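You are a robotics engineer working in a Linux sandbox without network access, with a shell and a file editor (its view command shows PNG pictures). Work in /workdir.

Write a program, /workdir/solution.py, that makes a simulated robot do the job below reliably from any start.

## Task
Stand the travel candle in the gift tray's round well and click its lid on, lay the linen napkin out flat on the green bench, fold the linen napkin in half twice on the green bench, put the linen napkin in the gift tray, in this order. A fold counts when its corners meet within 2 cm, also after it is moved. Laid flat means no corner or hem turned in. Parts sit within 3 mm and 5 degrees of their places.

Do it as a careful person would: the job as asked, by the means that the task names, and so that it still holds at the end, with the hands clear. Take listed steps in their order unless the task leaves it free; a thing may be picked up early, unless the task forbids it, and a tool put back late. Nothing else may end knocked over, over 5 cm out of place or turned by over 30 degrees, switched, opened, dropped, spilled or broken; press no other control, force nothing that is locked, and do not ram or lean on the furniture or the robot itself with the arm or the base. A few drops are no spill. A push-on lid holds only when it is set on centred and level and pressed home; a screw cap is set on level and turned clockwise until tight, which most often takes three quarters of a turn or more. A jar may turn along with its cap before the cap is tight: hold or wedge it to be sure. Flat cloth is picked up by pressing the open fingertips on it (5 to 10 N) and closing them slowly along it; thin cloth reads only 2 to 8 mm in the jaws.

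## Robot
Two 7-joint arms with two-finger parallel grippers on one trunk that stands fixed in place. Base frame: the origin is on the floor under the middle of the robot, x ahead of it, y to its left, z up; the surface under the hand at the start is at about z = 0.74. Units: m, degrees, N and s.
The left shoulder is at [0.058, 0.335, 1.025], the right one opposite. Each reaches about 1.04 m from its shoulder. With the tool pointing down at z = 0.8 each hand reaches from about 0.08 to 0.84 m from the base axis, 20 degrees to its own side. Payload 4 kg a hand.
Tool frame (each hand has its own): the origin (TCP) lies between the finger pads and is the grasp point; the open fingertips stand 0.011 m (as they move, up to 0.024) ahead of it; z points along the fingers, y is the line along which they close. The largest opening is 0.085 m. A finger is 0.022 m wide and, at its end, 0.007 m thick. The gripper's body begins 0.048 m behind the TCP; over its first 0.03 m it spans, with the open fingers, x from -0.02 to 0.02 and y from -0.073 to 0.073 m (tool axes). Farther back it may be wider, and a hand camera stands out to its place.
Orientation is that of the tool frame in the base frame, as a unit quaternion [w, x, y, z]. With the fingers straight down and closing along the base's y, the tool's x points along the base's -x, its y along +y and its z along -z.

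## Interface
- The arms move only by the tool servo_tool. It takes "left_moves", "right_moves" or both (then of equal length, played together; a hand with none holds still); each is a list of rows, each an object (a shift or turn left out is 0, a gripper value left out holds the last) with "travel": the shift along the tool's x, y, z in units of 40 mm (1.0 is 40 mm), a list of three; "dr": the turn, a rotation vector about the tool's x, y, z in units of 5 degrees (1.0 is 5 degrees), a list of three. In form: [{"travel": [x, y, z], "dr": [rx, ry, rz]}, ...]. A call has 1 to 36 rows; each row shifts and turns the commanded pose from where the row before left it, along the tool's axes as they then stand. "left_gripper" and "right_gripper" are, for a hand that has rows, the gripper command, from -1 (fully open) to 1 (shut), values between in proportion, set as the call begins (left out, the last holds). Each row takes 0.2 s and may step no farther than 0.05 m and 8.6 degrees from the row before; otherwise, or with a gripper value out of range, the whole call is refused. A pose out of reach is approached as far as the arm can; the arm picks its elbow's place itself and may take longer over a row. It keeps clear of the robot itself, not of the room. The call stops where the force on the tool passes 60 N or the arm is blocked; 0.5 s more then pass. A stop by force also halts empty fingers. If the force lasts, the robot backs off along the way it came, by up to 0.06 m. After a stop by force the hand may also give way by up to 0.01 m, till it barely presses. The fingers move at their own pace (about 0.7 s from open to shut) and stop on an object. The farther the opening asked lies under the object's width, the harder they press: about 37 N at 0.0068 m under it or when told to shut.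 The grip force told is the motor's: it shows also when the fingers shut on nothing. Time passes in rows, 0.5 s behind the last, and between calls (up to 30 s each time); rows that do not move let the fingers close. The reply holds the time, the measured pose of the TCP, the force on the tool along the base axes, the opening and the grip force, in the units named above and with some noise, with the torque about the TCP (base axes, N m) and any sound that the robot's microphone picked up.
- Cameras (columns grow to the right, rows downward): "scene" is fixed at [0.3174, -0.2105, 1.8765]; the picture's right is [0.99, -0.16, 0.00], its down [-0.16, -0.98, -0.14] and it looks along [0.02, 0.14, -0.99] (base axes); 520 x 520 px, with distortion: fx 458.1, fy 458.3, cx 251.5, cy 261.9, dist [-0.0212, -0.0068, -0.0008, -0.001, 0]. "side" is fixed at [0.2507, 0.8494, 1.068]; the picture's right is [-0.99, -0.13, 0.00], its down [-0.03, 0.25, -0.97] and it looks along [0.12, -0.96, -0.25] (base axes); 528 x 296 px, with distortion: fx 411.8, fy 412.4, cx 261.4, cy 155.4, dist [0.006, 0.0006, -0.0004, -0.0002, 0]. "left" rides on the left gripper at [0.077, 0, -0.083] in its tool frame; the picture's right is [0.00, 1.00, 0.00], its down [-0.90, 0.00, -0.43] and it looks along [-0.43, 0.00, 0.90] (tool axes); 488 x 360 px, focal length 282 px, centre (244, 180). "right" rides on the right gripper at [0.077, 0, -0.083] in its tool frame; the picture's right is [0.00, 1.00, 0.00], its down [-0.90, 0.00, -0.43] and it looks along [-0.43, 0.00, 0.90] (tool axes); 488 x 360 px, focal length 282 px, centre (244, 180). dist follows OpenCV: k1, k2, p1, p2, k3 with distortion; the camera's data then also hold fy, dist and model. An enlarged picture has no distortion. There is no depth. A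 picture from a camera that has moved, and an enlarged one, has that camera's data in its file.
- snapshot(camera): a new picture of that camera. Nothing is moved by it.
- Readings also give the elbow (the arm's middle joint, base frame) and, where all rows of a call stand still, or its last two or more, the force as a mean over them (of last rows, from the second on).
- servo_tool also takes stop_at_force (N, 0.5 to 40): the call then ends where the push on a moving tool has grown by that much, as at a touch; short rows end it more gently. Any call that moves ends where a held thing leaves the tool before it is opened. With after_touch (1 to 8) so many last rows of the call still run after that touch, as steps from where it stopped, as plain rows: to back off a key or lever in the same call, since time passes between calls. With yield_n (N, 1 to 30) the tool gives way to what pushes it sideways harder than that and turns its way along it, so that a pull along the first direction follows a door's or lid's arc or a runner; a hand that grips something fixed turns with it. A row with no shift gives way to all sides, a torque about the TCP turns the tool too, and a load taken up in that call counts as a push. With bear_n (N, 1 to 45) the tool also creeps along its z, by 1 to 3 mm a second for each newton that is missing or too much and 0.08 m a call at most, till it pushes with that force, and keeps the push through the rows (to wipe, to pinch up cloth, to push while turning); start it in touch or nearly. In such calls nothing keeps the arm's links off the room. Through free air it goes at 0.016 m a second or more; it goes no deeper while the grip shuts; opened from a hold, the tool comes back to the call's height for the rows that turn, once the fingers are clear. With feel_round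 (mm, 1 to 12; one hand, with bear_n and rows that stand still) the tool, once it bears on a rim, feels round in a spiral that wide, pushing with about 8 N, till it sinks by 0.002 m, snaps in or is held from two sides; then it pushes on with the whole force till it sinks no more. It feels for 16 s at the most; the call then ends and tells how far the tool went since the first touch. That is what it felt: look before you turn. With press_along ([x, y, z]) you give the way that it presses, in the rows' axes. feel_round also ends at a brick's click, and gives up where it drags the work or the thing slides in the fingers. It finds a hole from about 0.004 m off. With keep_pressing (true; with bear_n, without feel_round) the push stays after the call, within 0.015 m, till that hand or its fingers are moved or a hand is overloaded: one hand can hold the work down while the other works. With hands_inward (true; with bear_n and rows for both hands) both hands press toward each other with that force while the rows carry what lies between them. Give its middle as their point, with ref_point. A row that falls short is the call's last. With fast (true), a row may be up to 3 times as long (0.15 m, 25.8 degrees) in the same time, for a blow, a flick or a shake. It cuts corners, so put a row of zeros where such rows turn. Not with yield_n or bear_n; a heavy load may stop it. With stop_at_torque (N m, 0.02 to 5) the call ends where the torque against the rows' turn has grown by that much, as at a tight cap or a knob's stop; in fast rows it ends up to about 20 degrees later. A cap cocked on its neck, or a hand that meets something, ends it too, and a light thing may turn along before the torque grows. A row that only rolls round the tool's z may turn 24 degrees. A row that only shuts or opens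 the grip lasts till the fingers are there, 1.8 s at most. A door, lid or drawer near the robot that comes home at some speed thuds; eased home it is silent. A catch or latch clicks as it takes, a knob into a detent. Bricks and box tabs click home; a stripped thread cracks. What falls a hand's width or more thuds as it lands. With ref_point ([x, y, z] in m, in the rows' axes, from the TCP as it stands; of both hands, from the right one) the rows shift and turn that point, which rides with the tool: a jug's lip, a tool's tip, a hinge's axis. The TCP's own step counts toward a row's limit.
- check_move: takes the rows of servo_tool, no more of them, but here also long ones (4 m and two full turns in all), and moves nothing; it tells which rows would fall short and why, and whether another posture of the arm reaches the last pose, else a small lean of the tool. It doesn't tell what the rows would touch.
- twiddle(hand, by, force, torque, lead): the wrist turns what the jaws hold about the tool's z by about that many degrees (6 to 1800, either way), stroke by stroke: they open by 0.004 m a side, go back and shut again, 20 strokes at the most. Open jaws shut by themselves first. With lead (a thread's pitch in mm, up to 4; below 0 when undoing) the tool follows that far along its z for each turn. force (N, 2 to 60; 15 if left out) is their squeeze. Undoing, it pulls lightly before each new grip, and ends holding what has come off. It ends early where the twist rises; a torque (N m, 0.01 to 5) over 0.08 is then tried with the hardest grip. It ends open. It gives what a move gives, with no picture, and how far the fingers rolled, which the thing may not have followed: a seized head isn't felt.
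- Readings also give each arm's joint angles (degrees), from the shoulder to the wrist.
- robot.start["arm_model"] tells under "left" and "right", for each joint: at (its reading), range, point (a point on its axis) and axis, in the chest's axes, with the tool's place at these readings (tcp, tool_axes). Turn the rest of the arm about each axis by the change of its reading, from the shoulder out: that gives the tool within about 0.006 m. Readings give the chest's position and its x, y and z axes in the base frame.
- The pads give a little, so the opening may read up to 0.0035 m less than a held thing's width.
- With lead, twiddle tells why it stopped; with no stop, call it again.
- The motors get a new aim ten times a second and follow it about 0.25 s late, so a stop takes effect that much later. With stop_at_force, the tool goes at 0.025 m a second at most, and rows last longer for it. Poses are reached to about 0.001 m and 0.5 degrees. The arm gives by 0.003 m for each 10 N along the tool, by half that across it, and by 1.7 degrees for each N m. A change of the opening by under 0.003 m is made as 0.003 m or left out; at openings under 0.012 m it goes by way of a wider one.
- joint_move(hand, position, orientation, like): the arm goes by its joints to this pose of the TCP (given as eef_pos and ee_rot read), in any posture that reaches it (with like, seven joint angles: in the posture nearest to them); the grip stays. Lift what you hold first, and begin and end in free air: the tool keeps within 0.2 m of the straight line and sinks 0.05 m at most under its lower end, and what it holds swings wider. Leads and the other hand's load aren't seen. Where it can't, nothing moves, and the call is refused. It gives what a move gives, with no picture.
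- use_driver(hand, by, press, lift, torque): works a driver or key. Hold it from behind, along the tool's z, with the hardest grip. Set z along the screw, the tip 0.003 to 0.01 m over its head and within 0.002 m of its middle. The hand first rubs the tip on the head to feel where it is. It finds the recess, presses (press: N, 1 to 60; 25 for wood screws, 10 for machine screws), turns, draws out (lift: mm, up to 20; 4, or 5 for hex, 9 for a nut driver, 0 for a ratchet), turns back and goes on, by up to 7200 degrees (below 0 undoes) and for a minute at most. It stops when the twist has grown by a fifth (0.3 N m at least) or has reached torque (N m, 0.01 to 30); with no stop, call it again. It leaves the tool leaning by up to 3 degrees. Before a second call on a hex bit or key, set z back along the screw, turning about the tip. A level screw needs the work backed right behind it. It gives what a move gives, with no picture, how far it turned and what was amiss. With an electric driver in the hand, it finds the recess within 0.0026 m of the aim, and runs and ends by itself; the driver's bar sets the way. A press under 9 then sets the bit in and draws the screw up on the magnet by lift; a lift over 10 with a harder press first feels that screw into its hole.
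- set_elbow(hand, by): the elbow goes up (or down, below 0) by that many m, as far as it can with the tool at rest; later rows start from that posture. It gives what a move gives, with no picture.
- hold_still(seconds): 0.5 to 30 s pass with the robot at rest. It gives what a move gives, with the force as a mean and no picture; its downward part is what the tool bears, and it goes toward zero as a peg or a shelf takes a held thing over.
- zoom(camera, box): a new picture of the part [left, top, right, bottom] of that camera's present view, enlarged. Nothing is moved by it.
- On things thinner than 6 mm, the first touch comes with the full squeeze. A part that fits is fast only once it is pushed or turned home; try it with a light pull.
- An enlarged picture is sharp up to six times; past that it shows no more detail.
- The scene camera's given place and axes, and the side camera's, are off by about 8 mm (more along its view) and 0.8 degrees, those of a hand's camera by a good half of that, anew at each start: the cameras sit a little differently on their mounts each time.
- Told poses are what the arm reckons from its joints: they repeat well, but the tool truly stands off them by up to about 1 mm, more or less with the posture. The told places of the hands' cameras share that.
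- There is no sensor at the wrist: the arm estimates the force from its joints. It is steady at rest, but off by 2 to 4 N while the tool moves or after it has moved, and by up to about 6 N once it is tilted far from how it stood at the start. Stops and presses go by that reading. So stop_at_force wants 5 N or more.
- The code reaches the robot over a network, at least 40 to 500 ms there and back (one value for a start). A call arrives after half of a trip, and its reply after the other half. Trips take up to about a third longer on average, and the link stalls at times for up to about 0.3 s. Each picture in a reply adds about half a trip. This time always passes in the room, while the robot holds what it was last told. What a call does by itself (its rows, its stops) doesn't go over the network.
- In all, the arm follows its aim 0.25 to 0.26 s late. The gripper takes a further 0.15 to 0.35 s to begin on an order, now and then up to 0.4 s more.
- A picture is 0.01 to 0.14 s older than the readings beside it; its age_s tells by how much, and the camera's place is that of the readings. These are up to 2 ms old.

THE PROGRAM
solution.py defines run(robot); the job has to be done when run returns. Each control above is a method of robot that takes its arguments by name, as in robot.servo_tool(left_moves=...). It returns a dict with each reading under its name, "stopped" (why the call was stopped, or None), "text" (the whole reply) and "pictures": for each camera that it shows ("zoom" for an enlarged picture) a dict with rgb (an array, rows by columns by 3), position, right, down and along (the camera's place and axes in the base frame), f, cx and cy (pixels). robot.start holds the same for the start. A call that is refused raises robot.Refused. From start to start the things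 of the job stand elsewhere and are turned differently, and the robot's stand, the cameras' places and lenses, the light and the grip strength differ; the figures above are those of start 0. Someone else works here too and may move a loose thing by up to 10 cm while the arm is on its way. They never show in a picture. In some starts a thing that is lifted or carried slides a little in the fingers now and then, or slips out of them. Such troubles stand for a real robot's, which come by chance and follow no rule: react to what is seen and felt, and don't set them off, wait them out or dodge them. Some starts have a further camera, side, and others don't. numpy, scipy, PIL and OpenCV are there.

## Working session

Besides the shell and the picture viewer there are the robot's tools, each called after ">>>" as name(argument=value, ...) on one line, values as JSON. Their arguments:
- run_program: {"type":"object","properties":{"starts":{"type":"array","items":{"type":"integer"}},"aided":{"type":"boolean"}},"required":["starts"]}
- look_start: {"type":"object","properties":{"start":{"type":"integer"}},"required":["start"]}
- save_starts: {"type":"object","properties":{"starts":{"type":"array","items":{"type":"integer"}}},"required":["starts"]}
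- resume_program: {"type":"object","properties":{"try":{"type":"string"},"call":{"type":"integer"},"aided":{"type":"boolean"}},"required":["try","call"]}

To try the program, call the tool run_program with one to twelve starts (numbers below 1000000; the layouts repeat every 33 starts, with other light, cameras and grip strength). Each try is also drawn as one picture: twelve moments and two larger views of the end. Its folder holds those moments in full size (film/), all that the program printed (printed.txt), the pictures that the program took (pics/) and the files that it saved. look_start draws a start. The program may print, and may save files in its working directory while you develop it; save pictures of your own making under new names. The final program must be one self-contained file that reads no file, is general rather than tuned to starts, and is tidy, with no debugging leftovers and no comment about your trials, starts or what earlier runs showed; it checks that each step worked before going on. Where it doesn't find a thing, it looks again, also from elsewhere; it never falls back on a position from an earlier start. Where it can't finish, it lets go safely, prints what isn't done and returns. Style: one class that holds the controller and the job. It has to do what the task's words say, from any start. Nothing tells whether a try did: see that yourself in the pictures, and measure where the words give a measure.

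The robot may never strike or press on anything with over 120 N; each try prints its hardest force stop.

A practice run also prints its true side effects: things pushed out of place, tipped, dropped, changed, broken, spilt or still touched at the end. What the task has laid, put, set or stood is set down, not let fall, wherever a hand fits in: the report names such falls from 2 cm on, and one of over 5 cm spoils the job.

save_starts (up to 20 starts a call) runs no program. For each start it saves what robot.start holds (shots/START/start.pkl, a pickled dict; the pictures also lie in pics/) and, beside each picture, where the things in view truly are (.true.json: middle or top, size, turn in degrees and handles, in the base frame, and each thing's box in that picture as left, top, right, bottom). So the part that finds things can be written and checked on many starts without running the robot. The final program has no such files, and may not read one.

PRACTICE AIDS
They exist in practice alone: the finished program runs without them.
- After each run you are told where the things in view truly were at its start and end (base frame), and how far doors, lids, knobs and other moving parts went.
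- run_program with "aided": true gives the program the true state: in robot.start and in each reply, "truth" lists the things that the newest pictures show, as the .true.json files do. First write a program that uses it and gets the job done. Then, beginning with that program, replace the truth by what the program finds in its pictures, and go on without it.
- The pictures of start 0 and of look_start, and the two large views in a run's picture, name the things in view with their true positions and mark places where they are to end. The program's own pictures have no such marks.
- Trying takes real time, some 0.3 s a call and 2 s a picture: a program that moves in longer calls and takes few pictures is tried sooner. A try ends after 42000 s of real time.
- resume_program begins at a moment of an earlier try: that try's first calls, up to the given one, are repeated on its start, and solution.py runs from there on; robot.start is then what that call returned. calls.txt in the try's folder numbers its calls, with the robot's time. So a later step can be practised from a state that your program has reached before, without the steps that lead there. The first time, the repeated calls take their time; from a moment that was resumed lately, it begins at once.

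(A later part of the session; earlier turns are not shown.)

View /workdir/v/m.png

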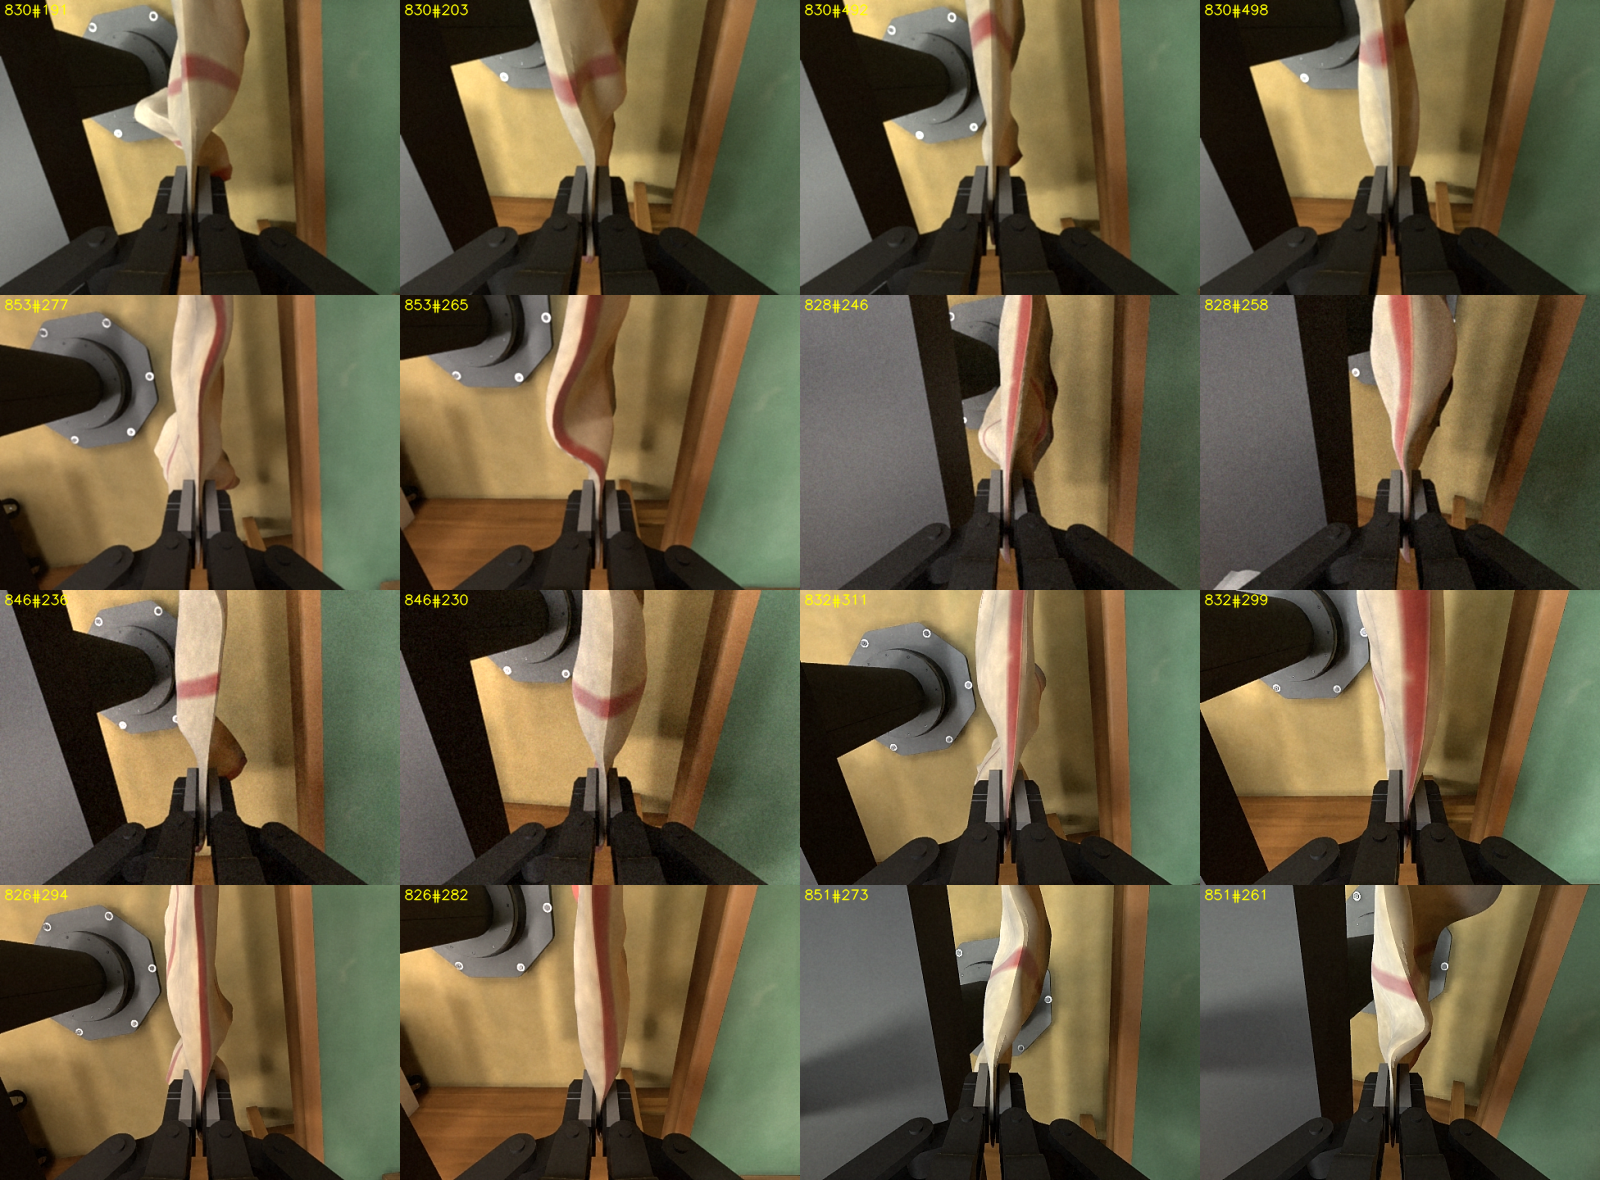

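```bash
cd /workdir && sed -n '/^#382 /,/^#393 /p' runs/027_start922/log.txt | cut -c1-210; sed -n '/^#298 /,/^#309 /p' runs/027_start871/log.txt | cut -c1-200 | grep -A1 -B1 " W "; python - <<'E'
import re,glob,ast,numpy as np
rows=[]
for f in sorted(glob.glob('/workdir/runs/02[3-7]*/log.txt')):
    L=open(f).read().split('\n'); last=None; c=None; pend=None
    for l in L:
        m=re.search(r'nap (\[\[.*\]\]) open ([\d.]+)',l)
        if m: c=np.array(ast.literal_eval(m[1]))
        if l.startswith('    STATE'):
            if pend: rows.append(pend+(l.strip()[6:],)); pend=None
            last=(l.strip()[6:],c)
        if l.startswith('    FLAT') and last:
            h=int(re.search(r'h(\d+)',last[0])[1]); pend=(h,f[14:26],last[0],int(last[1][:,2].max()*1e3-741))
for r in sorted(rows): print(*r,sep=' | ')
E
```

```text
#382 snapshot {'camera': 'right'} real 1 nap [[0.438, -0.147, 0.742], [0.457, 0.186, 0.742], [0.457, 0.19, 0.741], [0.439, -0.142, 0.741]] open 0.48 top 0.762
    MARK pinched
#383 servo_tool {'left_moves': 7} real 6 t=870.8 | l [0.5241, 0.0203, 0.8483] F[-0.7, 2.4, 0.1] w0.0032 g15.8
#384 servo_tool {'right_moves': 1, 'right_gripper': -0.553} real 3 t=872.1 | r [0.4096, 0.0198, 0.811] F[-2.4, -1.1, -2.9] w0.066 g0.1
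#385 snapshot {'camera': 'right'} real 1 nap [[0.44, -0.125, 0.742], [0.464, 0.178, 0.742], [0.465, 0.183, 0.741], [0.441, -0.12, 0.741]] open 0.39 top 0.84
    MARK tent
#386 servo_tool {'right_moves': 4} real 3 t=873.5 | r [0.4223, 0.0202, 0.7756] F[-1.1, -0.3, 0.4] w0.066 g0.1
#387 servo_tool {'right_moves': 1, 'right_gripper': 0.059} real 15 t=879.1 | r [0.4225, 0.0201, 0.7758] F[-0.7, -0.3, 0.3] w0.04 g0.0
#388 servo_tool {'right_moves': 1, 'right_gripper': 0.482} real 5 t=880.6 | r [0.4225, 0.0201, 0.7758] F[-0.7, -0.4, 0.4] w0.02 g0.8
#389 servo_tool {'right_moves': 1, 'right_gripper': 0.812} real 4 t=881.8 | r [0.4225, 0.0201, 0.7759] F[-0.8, -0.4, 0.6] w0.0133 g13.6
#390 servo_tool {'right_moves': 1, 'right_gripper': 1.0} real 2 t=882.5 | r [0.4225, 0.0201, 0.7759] F[-0.6, -0.4, 0.5] w0.0133 g13.3
    W 13.3/13
#391 servo_tool {'left_moves': 4, 'right_moves': 4} real 6 t=883.9 | l [0.5634, 0.0167, 0.8173] F[-8.5, 3.6, 1.7] w0.0032 g15.7 | r [0.4302, 0.0191, 0.8195] F[8.7, 0.2, -2.6] w0.0137 g13.7
#392 servo_tool {'left_moves': 17, 'right_moves': 17} real 16 t=887.8 | l [0.2807, 0.0597, 1.1447] F[-0.2, 1.9, 0.3] w0.0032 g16.0 | r [0.279, -0.0589, 1.1455] F[-0.3, -1.2, -1.7] w0.0032 g18.4
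#393 servo_tool {'left_moves': 36, 'right_moves': 36, 'stop_at_force': 5} real 5 t=889.2 | l [0.2814, 0.0649, 1.1444] F[0.0, -0.2, 0.8] w0.0032 g16.0 | r [0.2784, -0.0633, 1.146] F[0.7, 0.2, -2.1] w0.0032 g18.2
#306 servo_tool {'right_moves': 1, 'right_gripper': 1.0} real 6 t=709.1 | r [0.4211, 0.0181, 0.7764] F[0.9, 1.9, -1.6] w0.012 g20.1
    W 12.0/20
#307 servo_tool {'left_moves': 4, 'right_moves': 4} real 6 t=710.6 | l [0.5611, 0.0149, 0.8185] F[-12.2, 0.9, 2.6] w0.0032 g19.9 | r [0.4308, 0.0168, 0.8182] F[12.9, 2.2, -5.7] w0.012 g19.3
6 | 024_start938 | [336, 338] h6 a0.111 0.99 top16 [] | 8 | [178, 340] h13 a0.056 0.5 top11 [12, 5]
6 | 024_start956 | [339, 340] h6 a0.112 1.0 top5 [] | 3 | [172, 342] h7 a0.056 0.52 top7 [7, 4]
6 | 024_start956 | [340, 341] h6 a0.113 1.0 top7 [] | 2 | [172, 342] h7 a0.056 0.52 top8 [4, 4]
6 | 025_start969 | [339, 339] h6 a0.111 0.98 top8 [] | 7 | [174, 339] h13 a0.054 0.5 top29 [12, 12]
6 | 025_start970 | [339, 340] h6 a0.112 0.99 top7 [] | 6 | [175, 342] h10 a0.056 0.51 top8 [9, 3]
6 | 026_start825 | [340, 341] h6 a0.113 0.99 top8 [] | 2 | [174, 339] h6 a0.057 0.53 top10 [7, 2]
6 | 026_start830 | [336, 339] h6 a0.111 1.0 top9 [] | 3 | [174, 339] h8 a0.056 0.5 top17 [3, 7]
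6 | 026_start830 | [337, 338] h6 a0.112 0.99 top10 [] | 6 | [174, 339] h21 a0.054 0.48 top30 [3, 10]
6 | 026_start838 | [336, 339] h6 a0.111 0.98 top7 [] | 6 | [172, 339] h8 a0.056 0.51 top9 [5, 3]
6 | 027_start858 | [336, 339] h6 a0.111 1.0 top8 [] | 7 | [173, 338] h8 a0.056 0.52 top10 [11, 1]
7 | 023_start894 | [338, 339] h7 a0.112 0.98 top6 [] | 1 | [174, 338] h9 a0.056 0.5 top10 [4, 3]
7 | 024_start938 | [336, 339] h7 a0.111 0.99 top15 [] | 8 | [214, 339] h45 a0.058 0.5 top15 [12, 3]
7 | 024_start938 | [337, 339] h7 a0.111 1.0 top14 [] | 10 | [210, 339] h42 a0.057 0.5 top17 [12, 3]
7 | 024_start940 | [339, 341] h7 a0.113 0.99 top15 [] | 3 | [194, 342] h26 a0.058 0.51 top27 [5, 4]
7 | 024_start956 | [339, 339] h7 a0.113 1.0 top8 [] | 7 | [172, 338] h8 a0.056 0.51 top9 [8, 2]
7 | 025_start973 | [337, 337] h7 a0.111 0.99 top8 [] | 0 | [173, 337] h9 a0.056 0.5 top10 [3, 2]
7 | 025_start988 | [339, 341] h7 a0.113 1.0 top6 [] | 5 | [173, 341] h8 a0.056 0.51 top7 [5, 2]
7 | 026_start827 | [336, 337] h7 a0.111 1.0 top5 [] | 0 | [171, 339] h7 a0.056 0.5 top6 [2, 5]
7 | 026_start851 | [336, 338] h7 a0.110 0.98 top7 [] | 1 | [174, 339] h8 a0.056 0.49 top7 [2, 2]
7 | 027_start870 | [337, 338] h7 a0.111 0.98 top8 [] | 6 | [172, 338] h7 a0.056 0.51 top10 [4, 2]
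7 | 027_start895 | [335, 338] h7 a0.111 1.0 top7 [] | 1 | [171, 339] h13 a0.056 0.5 top17 [4, 4]
8 | 023_start899 | [337, 338] h8 a0.110 0.97 top15 [] | 14 | [173, 338] h12 a0.055 0.5 top26 [16, 9]
8 | 024_start930 | [340, 340] h8 a0.113 1.0 top11 [] | 10 | [172, 341] h7 a0.057 0.5 top13 [14, 5]
8 | 024_start938 | [337, 338] h8 a0.111 0.98 top21 [] | 20 | [205, 340] h41 a0.057 0.5 top20 [14, 3]
8 | 024_start939 | [336, 340] h8 a0.111 1.0 top11 [] | 10 | [174, 342] h9 a0.056 0.51 top9 [4, 4]
8 | 024_start948 | [338, 339] h8 a0.112 1.0 top7 [] | 6 | [172, 341] h7 a0.056 0.5 top11 [4, 4]
8 | 025_start960 | [339, 339] h8 a0.112 1.0 top8 [] | 6 | [173, 339] h8 a0.056 0.51 top12 [5, 2]
8 | 025_start962 | [339, 340] h8 a0.112 1.0 top8 [] | 5 | [174, 339] h10 a0.056 0.51 top9 [8, 3]
8 | 025_start965 | [337, 340] h8 a0.111 1.0 top9 [] | 8 | [171, 337] h7 a0.056 0.52 top8 [4, 6]
8 | 025_start967 | [338, 340] h8 a0.112 1.0 top12 [] | 5 | [173, 342] h9 a0.057 0.51 top8 [5, 7]
8 | 025_start985 | [338, 339] h8 a0.111 1.0 top9 [] | 4 | [175, 339] h12 a0.056 0.5 top10 [5, 3]
8 | 026_start828 | [337, 338] h8 a0.112 1.0 top7 [] | 1 | [171, 338] h8 a0.056 0.5 top8 [4, 4]
8 | 026_start830 | [336, 336] h8 a0.110 0.97 top12 [] | 0 | [173, 339] h9 a0.055 0.52 top11 [4, 5]
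8 | 026_start853 | [337, 338] h8 a0.111 0.99 top7 [] | 1 | [175, 339] h10 a0.056 0.5 top7 [8, 6]
8 | 027_start871 | [339, 339] h8 a0.112 1.0 top7 [] | 3 | [173, 336] h8 a0.056 0.5 top18 [1, 3]
9 | 023_start912 | [339, 340] h9 a0.113 1.0 top6 [] | 1 | [174, 340] h7 a0.057 0.52 top10 [2, 2]
9 | 024_start935 | [338, 339] h9 a0.112 1.0 top9 [] | 2 | [175, 339] h7 a0.056 0.51 top9 [5, 1]
9 | 024_start940 | [337, 338] h9 a0.111 0.98 top15 [] | 9 | [175, 338] h9 a0.056 0.5 top19 [13, 2]
9 | 024_start946 | [336, 338] h9 a0.109 0.98 top8 [] | 7 | [174, 499] h111 a0.062 0.51 top10 [6, 10]
9 | 024_start954 | [339, 342] h9 a0.112 1.0 top8 [] | 0 | [173, 339] h8 a0.056 0.52 top7 [5, 3]
9 | 024_start954 | [341, 345] h9 a0.113 1.0 top7 [] | 0 | [174, 340] h9 a0.056 0.52 top10 [3, 5]
9 | 025_start964 | [340, 341] h9 a0.113 1.0 top9 [] | 3 | [175, 341] h7 a0.056 0.51 top11 [5, 7]
9 | 025_start965 | [336, 340] h9 a0.111 1.0 top5 [] | 1 | [171, 337] h7 a0.055 0.51 top6 [5, 5]
9 | 025_start969 | [337, 339] h9 a0.109 0.98 top18 [] | 17 | [173, 339] h10 a0.056 0.5 top15 [10, 4]
9 | 025_start983 | [340, 342] h9 a0.113 1.0 top6 [] | 0 | [172, 342] h5 a0.057 0.53 top8 [4, 7]
9 | 026_start841 | [338, 339] h9 a0.111 0.98 top16 [] | 15 | [175, 340] h11 a0.056 0.51 top9 [4, 8]
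9 | 027_start903 | [338, 341] h9 a0.113 1.0 top6 [] | 0 | [171, 341] h6 a0.056 0.5 top5 [2, 3]
9 | 027_start922 | [340, 341] h9 a0.112 1.0 top5 [] | 0 | [172, 343] h9 a0.056 0.51 top9 [5, 4]
10 | 023_start894 | [339, 342] h10 a0.113 1.0 top6 [] | 5 | [173, 342] h8 a0.057 0.51 top7 [4, 7]
10 | 023_start896 | [338, 338] h10 a0.111 0.99 top11 [] | 8 | [172, 338] h9 a0.056 0.5 top11 [1, 11]
10 | 023_start903 | [339, 341] h10 a0.112 1.0 top12 [] | 11 | [173, 339] h7 a0.056 0.51 top9 [8, 4]
10 | 023_start908 | [337, 340] h10 a0.111 0.98 top13 [] | 12 | [172, 341] h9 a0.056 0.51 top6 [4, 5]
10 | 023_start908 | [338, 339] h10 a0.111 0.99 top10 [] | 9 | [173, 343] h10 a0.056 0.52 top8 [7, 5]
10 | 023_start917 | [338, 339] h10 a0.110 0.99 top6 [] | 1 | [172, 340] h8 a0.056 0.51 top9 [6, 6]
10 | 023_start919 | [336, 339] h10 a0.111 1.0 top12 [] | 5 | [174, 336] h6 a0.056 0.5 top15 [4, 5]
10 | 024_start940 | [339, 341] h10 a0.113 0.98 top14 [] | 4 | [195, 342] h28 a0.058 0.51 top27 [4, 7]
10 | 024_start948 | [335, 339] h10 a0.110 0.99 top8 [] | 1 | [173, 339] h8 a0.056 0.52 top9 [3, 1]
10 | 025_start958 | [338, 339] h10 a0.112 1.0 top10 [] | 5 | [174, 339] h12 a0.056 0.5 top11 [0, 4]
10 | 025_start958 | [339, 340] h10 a0.111 0.99 top10 [] | 9 | [173, 340] h8 a0.056 0.5 top13 [14, 4]
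10 | 025_start962 | [339, 342] h10 a0.112 1.0 top6 [] | 3 | [174, 342] h9 a0.056 0.51 top12 [7, 10]
10 | 025_start964 | [338, 338] h10 a0.111 0.98 top14 [] | 13 | [173, 337] h10 a0.055 0.5 top16 [15, 1]
10 | 025_start965 | [336, 340] h10 a0.110 1.0 top7 [] | 0 | [171, 335] h7 a0.055 0.51 top9 [1, 2]
10 | 025_start969 | [340, 340] h10 a0.113 1.0 top9 [] | 7 | [172, 342] h9 a0.056 0.5 top12 [5, 9]
10 | 026_start825 | [339, 343] h10 a0.111 1.0 top6 [] | 2 | [175, 343] h11 a0.056 0.5 top12 [7, 6]
10 | 026_start826 | [339, 339] h10 a0.111 0.99 top10 [] | 6 | [173, 338] h10 a0.056 0.5 top14 [5, 4]
10 | 026_start832 | [336, 337] h10 a0.110 0.99 top12 [] | 11 | [170, 336] h7 a0.055 0.49 top12 [5, 7]
10 | 026_start837 | [336, 339] h10 a0.109 0.98 top10 [] | 4 | [173, 338] h8 a0.055 0.51 top10 [5, 1]
10 | 027_start866 | [339, 339] h10 a0.112 1.0 top21 [] | 20 | [172, 338] h7 a0.056 0.52 top11 [3, 10]
10 | 027_start889 | [335, 336] h10 a0.110 0.98 top16 [] | 15 | [174, 337] h12 a0.055 0.5 top18 [19, 5]
10 | 027_start889 | [336, 340] h10 a0.111 0.99 top8 [] | 1 | [173, 337] h7 a0.056 0.51 top9 [1, 5]
10 | 027_start893 | [338, 339] h10 a0.112 1.0 top10 [] | 1 | [173, 339] h7 a0.056 0.52 top8 [5, 4]
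11 | 023_start892 | [339, 341] h11 a0.112 0.99 top9 [] | 8 | [173, 342] h7 a0.056 0.51 top8 [8, 3]
11 | 023_start917 | [337, 338] h11 a0.110 0.99 top20 [] | 19 | [172, 338] h8 a0.056 0.51 top10 [1, 5]
11 | 023_start919 | [338, 339] h11 a0.111 0.99 top15 [] | 14 | [182, 345] h15 a0.057 0.52 top19 [37, 11]
11 | 024_start946 | [338, 338] h11 a0.110 0.99 top9 [] | 8 | [173, 343] h10 a0.056 0.51 top12 [16, 4]
11 | 025_start962 | [336, 337] h11 a0.109 0.97 top13 [] | 0 | [173, 340] h11 a0.055 0.5 top12 [6, 5]
11 | 025_start973 | [337, 337] h11 a0.110 0.98 top12 [] | 5 | [173, 339] h8 a0.056 0.51 top11 [3, 5]
11 | 025_start983 | [337, 343] h11 a0.111 0.98 top6 [] | 0 | [172, 346] h9 a0.056 0.5 top6 [8, 7]
11 | 026_start827 | [337, 338] h11 a0.110 1.0 top10 [] | 9 | [172, 339] h9 a0.056 0.51 top9 [3, 4]
11 | 026_start828 | [338, 339] h11 a0.112 1.0 top8 [] | 7 | [173, 339] h9 a0.056 0.5 top9 [11, 4]
11 | 026_start851 | [338, 341] h11 a0.111 0.99 top8 [] | 3 | [173, 338] h23 a0.053 0.48 top30 [7, 5]
11 | 027_start870 | [338, 339] h11 a0.111 1.0 top12 [] | 11 | [173, 339] h8 a0.056 0.5 top9 [4, 3]
12 | 023_start893 | [336, 340] h12 a0.111 0.98 top11 [] | 9 | [173, 338] h7 a0.056 0.51 top12 [14, 4]
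12 | 023_start903 | [336, 338] h12 a0.109 0.96 top11 [] | 8 | [173, 340] h10 a0.056 0.51 top9 [10, 4]
12 | 023_start912 | [338, 340] h12 a0.111 1.0 top11 [] | 10 | [175, 340] h27 a0.053 0.48 top31 [5, 11]
12 | 024_start946 | [340, 341] h12 a0.112 0.99 top10 [] | 9 | [173, 502] h107 a0.064 0.52 top13 [8, 13]
12 | 025_start960 | [337, 339] h12 a0.111 1.0 top8 [] | 7 | [172, 341] h8 a0.056 0.5 top10 [13, 9]
12 | 025_start967 | [336, 340] h12 a0.111 0.99 top21 [] | 20 | [173, 343] h8 a0.057 0.51 top22 [26, 8]
12 | 025_start985 | [337, 339] h12 a0.111 1.0 top7 [] | 3 | [173, 337] h9 a0.056 0.5 top8 [2, 5]
12 | 025_start988 | [337, 339] h12 a0.111 0.99 top9 [] | 8 | [173, 342] h8 a0.057 0.52 top9 [9, 7]
12 | 026_start830 | [338, 340] h12 a0.112 1.0 top28 [] | 27 | [175, 336] h23 a0.053 0.48 top30 [3, 28]
12 | 026_start837 | [335, 335] h12 a0.108 0.96 top7 [] | 2 | [174, 337] h25 a0.053 0.49 top30 [5, 3]
12 | 026_start846 | [336, 339] h12 a0.110 1.0 top7 [] | 6 | [171, 338] h5 a0.056 0.5 top8 [7, 8]
12 | 027_start862 | [337, 337] h12 a0.110 0.98 top11 [] | 0 | [173, 341] h18 a0.055 0.5 top19 [8, 5]
12 | 027_start895 | [337, 340] h12 a0.110 0.99 top7 [] | 5 | [172, 341] h9 a0.056 0.51 top15 [7, 39]
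13 | 023_start898 | [337, 337] h13 a0.110 0.99 top7 [] | 3 | [173, 342] h9 a0.056 0.51 top11 [9, 9]
13 | 023_start911 | [337, 339] h13 a0.110 0.98 top9 [] | 4 | [171, 342] h9 a0.056 0.52 top9 [9, 11]
13 | 024_start940 | [336, 340] h13 a0.110 0.98 top15 [] | 4 | [176, 340] h24 a0.055 0.49 top36 [7, 7]
13 | 027_start866 | [339, 339] h13 a0.112 0.99 top7 [] | 1 | [173, 337] h10 a0.056 0.5 top9 [1, 4]
13 | 027_start871 | [338, 339] h13 a0.112 0.99 top18 [] | 17 | [175, 338] h10 a0.056 0.51 top19 [3, 21]
13 | 027_start873 | [334, 337] h13 a0.110 0.99 top9 [] | 0 | [173, 340] h8 a0.056 0.52 top8 [7, 4]
```

```bash
cd /workdir && wc -l src/*.py && cat src/a_head.py && cat build.sh final.sh
```

```text
   173 src/a_head.py
   230 src/b_see.py
   171 src/c_cloth.py
   305 src/d_job.py
    70 src/dev.py
   492 src/e_job.py
   127 src/x_cloth1.py
    16 src/x_cloth10.py
    98 src/x_cloth11.py
   143 src/x_cloth2.py
   113 src/x_cloth3.py
    90 src/x_cloth4.py
    95 src/x_cloth5.py
    25 src/x_cloth6.py
    22 src/x_cloth7.py
    20 src/x_cloth8.py
   145 src/x_cloth9.py
    32 src/x_e1.py
    28 src/x_exp.py
    24 src/x_host.py
   159 src/x_hover.py
    64 src/x_live.py
   155 src/x_log.py
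     4 src/x_run.py
     3 src/x_state.py
  2804 total
"""Packs the gift tray: candle into its well, lid clicked on, napkin spread, folded twice and laid in.

Everything is found with the two hand cameras. A pose is the 6-vector (x, y, z, yaw, lean x, lean y):
at yaw 0 the fingers point down and close along the base's y, with the camera on the robot's side.
"""
import contextlib
import itertools
import math

import cv2
import numpy as np
from scipy.ndimage import gaussian_filter1d, minimum_filter1d
from scipy.optimize import least_squares
from scipy.spatial import cKDTree
from scipy.spatial.transform import Rotation

HANDS = ('left', 'right')
SIDE = {'left': 1, 'right': -1}
SHOULDER = {'left': np.array([0.058, 0.335, 1.025]), 'right': np.array([0.058, -0.335, 1.025])}
UPPER_ARM, FOREARM, WRIST_TO_TCP = 0.421, 0.314, 0.309
WRIST_NEAREST, WRIST_FARTHEST = 0.25, 0.71
FINGERS_DOWN = np.diag([-1.0, 1.0, -1.0])
# The widest opening, the opening from which cloth is pinched, and how far the fingers reach over a crease.
WIDEST, PINCH, BITE = 0.085, 0.046, 0.03
# Balls that cover fingers, knuckles, camera and wrist: x, y, z in the tool's axes, and the radius.
HAND_BALLS = np.array([[0, 0.025, 0, 0.02], [0, -0.025, 0, 0.02], [0, 0.047, -0.06, 0.025], [0, -0.047, -0.06, 0.025],
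                       [0.08, 0.035, -0.1, 0.028], [0.08, -0.035, -0.1, 0.028], [0, 0, -0.11, 0.045],
                       [0, 0, -0.17, 0.047], [0, 0, -0.24, 0.05], [0, 0, -WRIST_TO_TCP, 0.062]])

PATIENCE = 3300  # s after which no new attempt is begun
BENCH = 0.74
BENCH_RIM = 0.014  # from the bench's front edge to its green mat
STAND_EDGE = 0.16  # how far the robot's own stand, which is level with the bench, reaches ahead
FREE_AIR = 0.89  # a height of the TCP that is clear of all things on the bench
CELL = 0.002
NAPKIN_SIDE = 0.338
WHOLE_HEM = 0.145  # half the distance of two hands that hold a whole hem
HANGING = (NAPKIN_SIDE - PINCH) / 2  # how far the halves hang from the pinched middle line
RIDGE = 0.085  # how high the crease is lifted so that both layers rise
TWO_LAYERS, BUNCHED = 0.0022, 0.006  # the openings over which the jaws hold two layers, and more than a ridge
OPENED = 0.095  # the area from which the napkin is no longer a heap
# By how much the outline of the napkin may be too small, too large and hollow: flat, folded once, folded twice.
SHORTFALL, EXCESS, HOLLOW = (0.006, 0.012, 0.005), (0.009, 0.009, 0.0095), (0.013, 0.021, 0.019)
TRAY_SIZE = np.array([0.294, 0.222])
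TRAY_TOP, TRAY_FLOOR = 0.764, 0.745
WELL_OFFSET, COMPARTMENT_OFFSET, COMPARTMENT_SIDE = 0.111, -0.033, 0.21
# Round things. radius, far_drop, contrast: the edge that the camera follows; bias: how much too far away
# shading makes it look. width, height: the size. tips: how high over its foot the fingertips take it.
# seat: what it goes on or into. floor, rim, over: the height of its foot when it is seated, when it is
# caught on the seat's rim, and when it is carried over the seat.
ROUND = {
    'candle': {'radius': 0.023, 'far_drop': 0.005, 'contrast': 0.4, 'bias': 0.0008, 'width': 0.049, 'height': 0.040,
               'tips': 0.0225, 'seat': 'well', 'floor': 0.748, 'rim': TRAY_TOP, 'over': 0.78},
    'lid': {'radius': 0.0257, 'far_drop': 0.0, 'contrast': 0.4, 'bias': -0.0004, 'width': 0.054, 'height': 0.012,
            'tips': 0.0015, 'seat': 'candle', 'floor': 0.778, 'rim': 0.788, 'over': 0.805},
    'well': {'radius': 0.026, 'far_drop': 0.0, 'contrast': 0.25, 'bias': -0.001},
}


# ---------------------------------------------------------------------------------- geometry

def length(v):
    return float(np.linalg.norm(v))


def unit(v):
    return np.asarray(v, float) / max(length(v), 1e-9)


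def heading(v):
    return math.degrees(math.atan2(v[1], v[0]))


def wrap(angle):
    return (angle + 180) % 360 - 180


def toward(angle):
    return np.array([math.cos(math.radians(angle)), math.sin(math.radians(angle))])


def turned(v, angle):
    return length(v) * toward(heading(v) + angle)


def pose(xy, z, yaw, lean=(0.0, 0.0)):
    return np.array([xy[0], xy[1], z, yaw, lean[0], lean[1]], float)


def shifted(p, xy=(0.0, 0.0), z=0.0):
    return p + pose(xy, z, 0)


def axes(p):
    """The tool's axes at a pose, as columns."""
    lean = Rotation.from_rotvec([p[5], -p[4], 0.0], degrees=True)
    return (lean * Rotation.from_euler('z', p[3], degrees=True)).as_matrix() @ FINGERS_DOWN


def reaching(hand, xy, z, yaw, way=None, lean=(0.0, 0.0)):
    """The pose at this place, leaning (outward, or along the way) no more than the arm needs to get there."""
    out = np.append(xy[:2], z) - SHOULDER[hand]
    steps = np.array(sorted(range(-20, 71), key=abs))[:, None]
    leans = lean + steps * (unit(out[:2]) if way is None else math.copysign(1, way @ out[:2]) * way)
    tilt = np.radians(np.linalg.norm(leans, axis=1, keepdims=True))
    fingers = np.hstack([np.radians(leans) * np.sinc(tilt / np.pi), -np.cos(tilt)])
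    wrist = np.linalg.norm(out - WRIST_TO_TCP * fingers, axis=1)
    fits = (wrist > WRIST_NEAREST) & (wrist < WRIST_FARTHEST)
    return pose(xy, z, yaw, leans[fits.argmax() if fits.any() else -1])


def lifted(hand, p):
    return p if p[2] >= FREE_AIR else reaching(hand, p, FREE_AIR, p[3], lean=p[4:])


def elbow_up(hand, p):
    """Joint angles near those of the posture with the elbow up and a little out."""
    azimuth = SIDE[hand] * heading(p[:2] - SHOULDER[hand][:2])
    return [-azimuth - 20, 35, -30, 85, 20, 65, wrap(azimuth - SIDE[hand] * p[3] + 180)]


def arm_balls(hand, p):
    """Balls that cover the hand and the forearm at a pose, with the elbow up."""
    centres = p[:3] + HAND_BALLS[:, :3] @ axes(p).T
    arm = centres[-1] - SHOULDER[hand]
    along = (length(arm) ** 2 + UPPER_ARM ** 2 - FOREARM ** 2) / (2 * length(arm))
    up = unit([0, 0, 1] - unit(arm)[2] * unit(arm)) * math.sqrt(max(UPPER_ARM ** 2 - along ** 2, 0))
    forearm = np.linspace(SHOULDER[hand] + along * unit(arm) + up, centres[-1], 4, endpoint=False)
    return np.column_stack([np.vstack([centres, forearm]), np.append(HAND_BALLS[:, 3], [0.06] * 4)])


def gap(balls, others):
    return (np.linalg.norm(balls[:, None, :3] - others[:, :3], axis=2) - balls[:, 3:] - others[:, 3]).min()


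def kept_apart(poses_at, least):
    """The hands' poses, as poses_at gives them for the smallest lean apart that keeps them clear of each other."""
    for splay in least + np.arange(0, 21, 2):
        poses = poses_at(splay)
        if len(poses) < 2 or gap(*(arm_balls(hand, p) for hand, p in poses.items())) > 0.008:
            break
    return poses


def tip_ahead(width):
    """How far the fingertips stand ahead of the TCP at an opening."""
    return float(np.interp(width, [0.0, 0.03, 0.05, 0.06, WIDEST], [0.0245, 0.0235, 0.0205, 0.0185, 0.011]))


def touching(hand, xy, yaw, height=0.0, lean=(0.0, 0.0)):
    """The pose that puts the shut fingertips at this height over a point of the bench."""
    p = reaching(hand, xy, BENCH + height + tip_ahead(0), yaw, lean=lean)
    tips = axes(p)[:, 2] * tip_ahead(0)
    return pose(xy - tips[:2], BENCH + height - tips[2] + 0.011 * abs(axes(p)[2, 0]), yaw, p[4:])


def pinching(hand, xy, yaw, opening, lean=(0.0, 0.0)):
    """The pose from which both open fingertips, level with each other, come down round a point of the bench."""
    p = reaching(hand, xy, BENCH + tip_ahead(opening), yaw, toward(yaw), lean)
    tool = axes(p)
    tips = tool[:, 2] * (tip_ahead(opening) + 0.006) - 0.011 * np.clip(tool[2, 0] / 0.08, -1, 1) * tool[:, 0]
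    return pose(xy - tips[:2], BENCH - tips[2], yaw, p[4:])


def grid(low, high, cell, z):
    x, y = np.meshgrid(np.arange(low[0], high[0], cell), np.arange(low[1], high[1], cell), indexing='ij')
    return np.stack([x, y, np.full_like(x, z)], -1)


def grid_around(middle, span, cell, z):
    return grid(np.asarray(middle[:2]) - span, np.asarray(middle[:2]) + span + cell / 2, cell, z)


#!/bin/bash
# build.sh [extra...] : development build
cd /workdir; cat src/a_head.py src/b_see.py src/c_cloth.py src/d_job.py src/e_job.py ${1:-src/x_run.py} src/dev.py | sed "s/__T0__/$(date +%s)/" > solution.py; python -c "import ast;ast.parse(open('solution.py').read())"
#!/bin/bash
cd /workdir; cat src/a_head.py src/b_see.py src/c_cloth.py src/d_job.py src/e_job.py src/x_run.py > solution.py; python -c "import ast;ast.parse(open('solution.py').read())"
```

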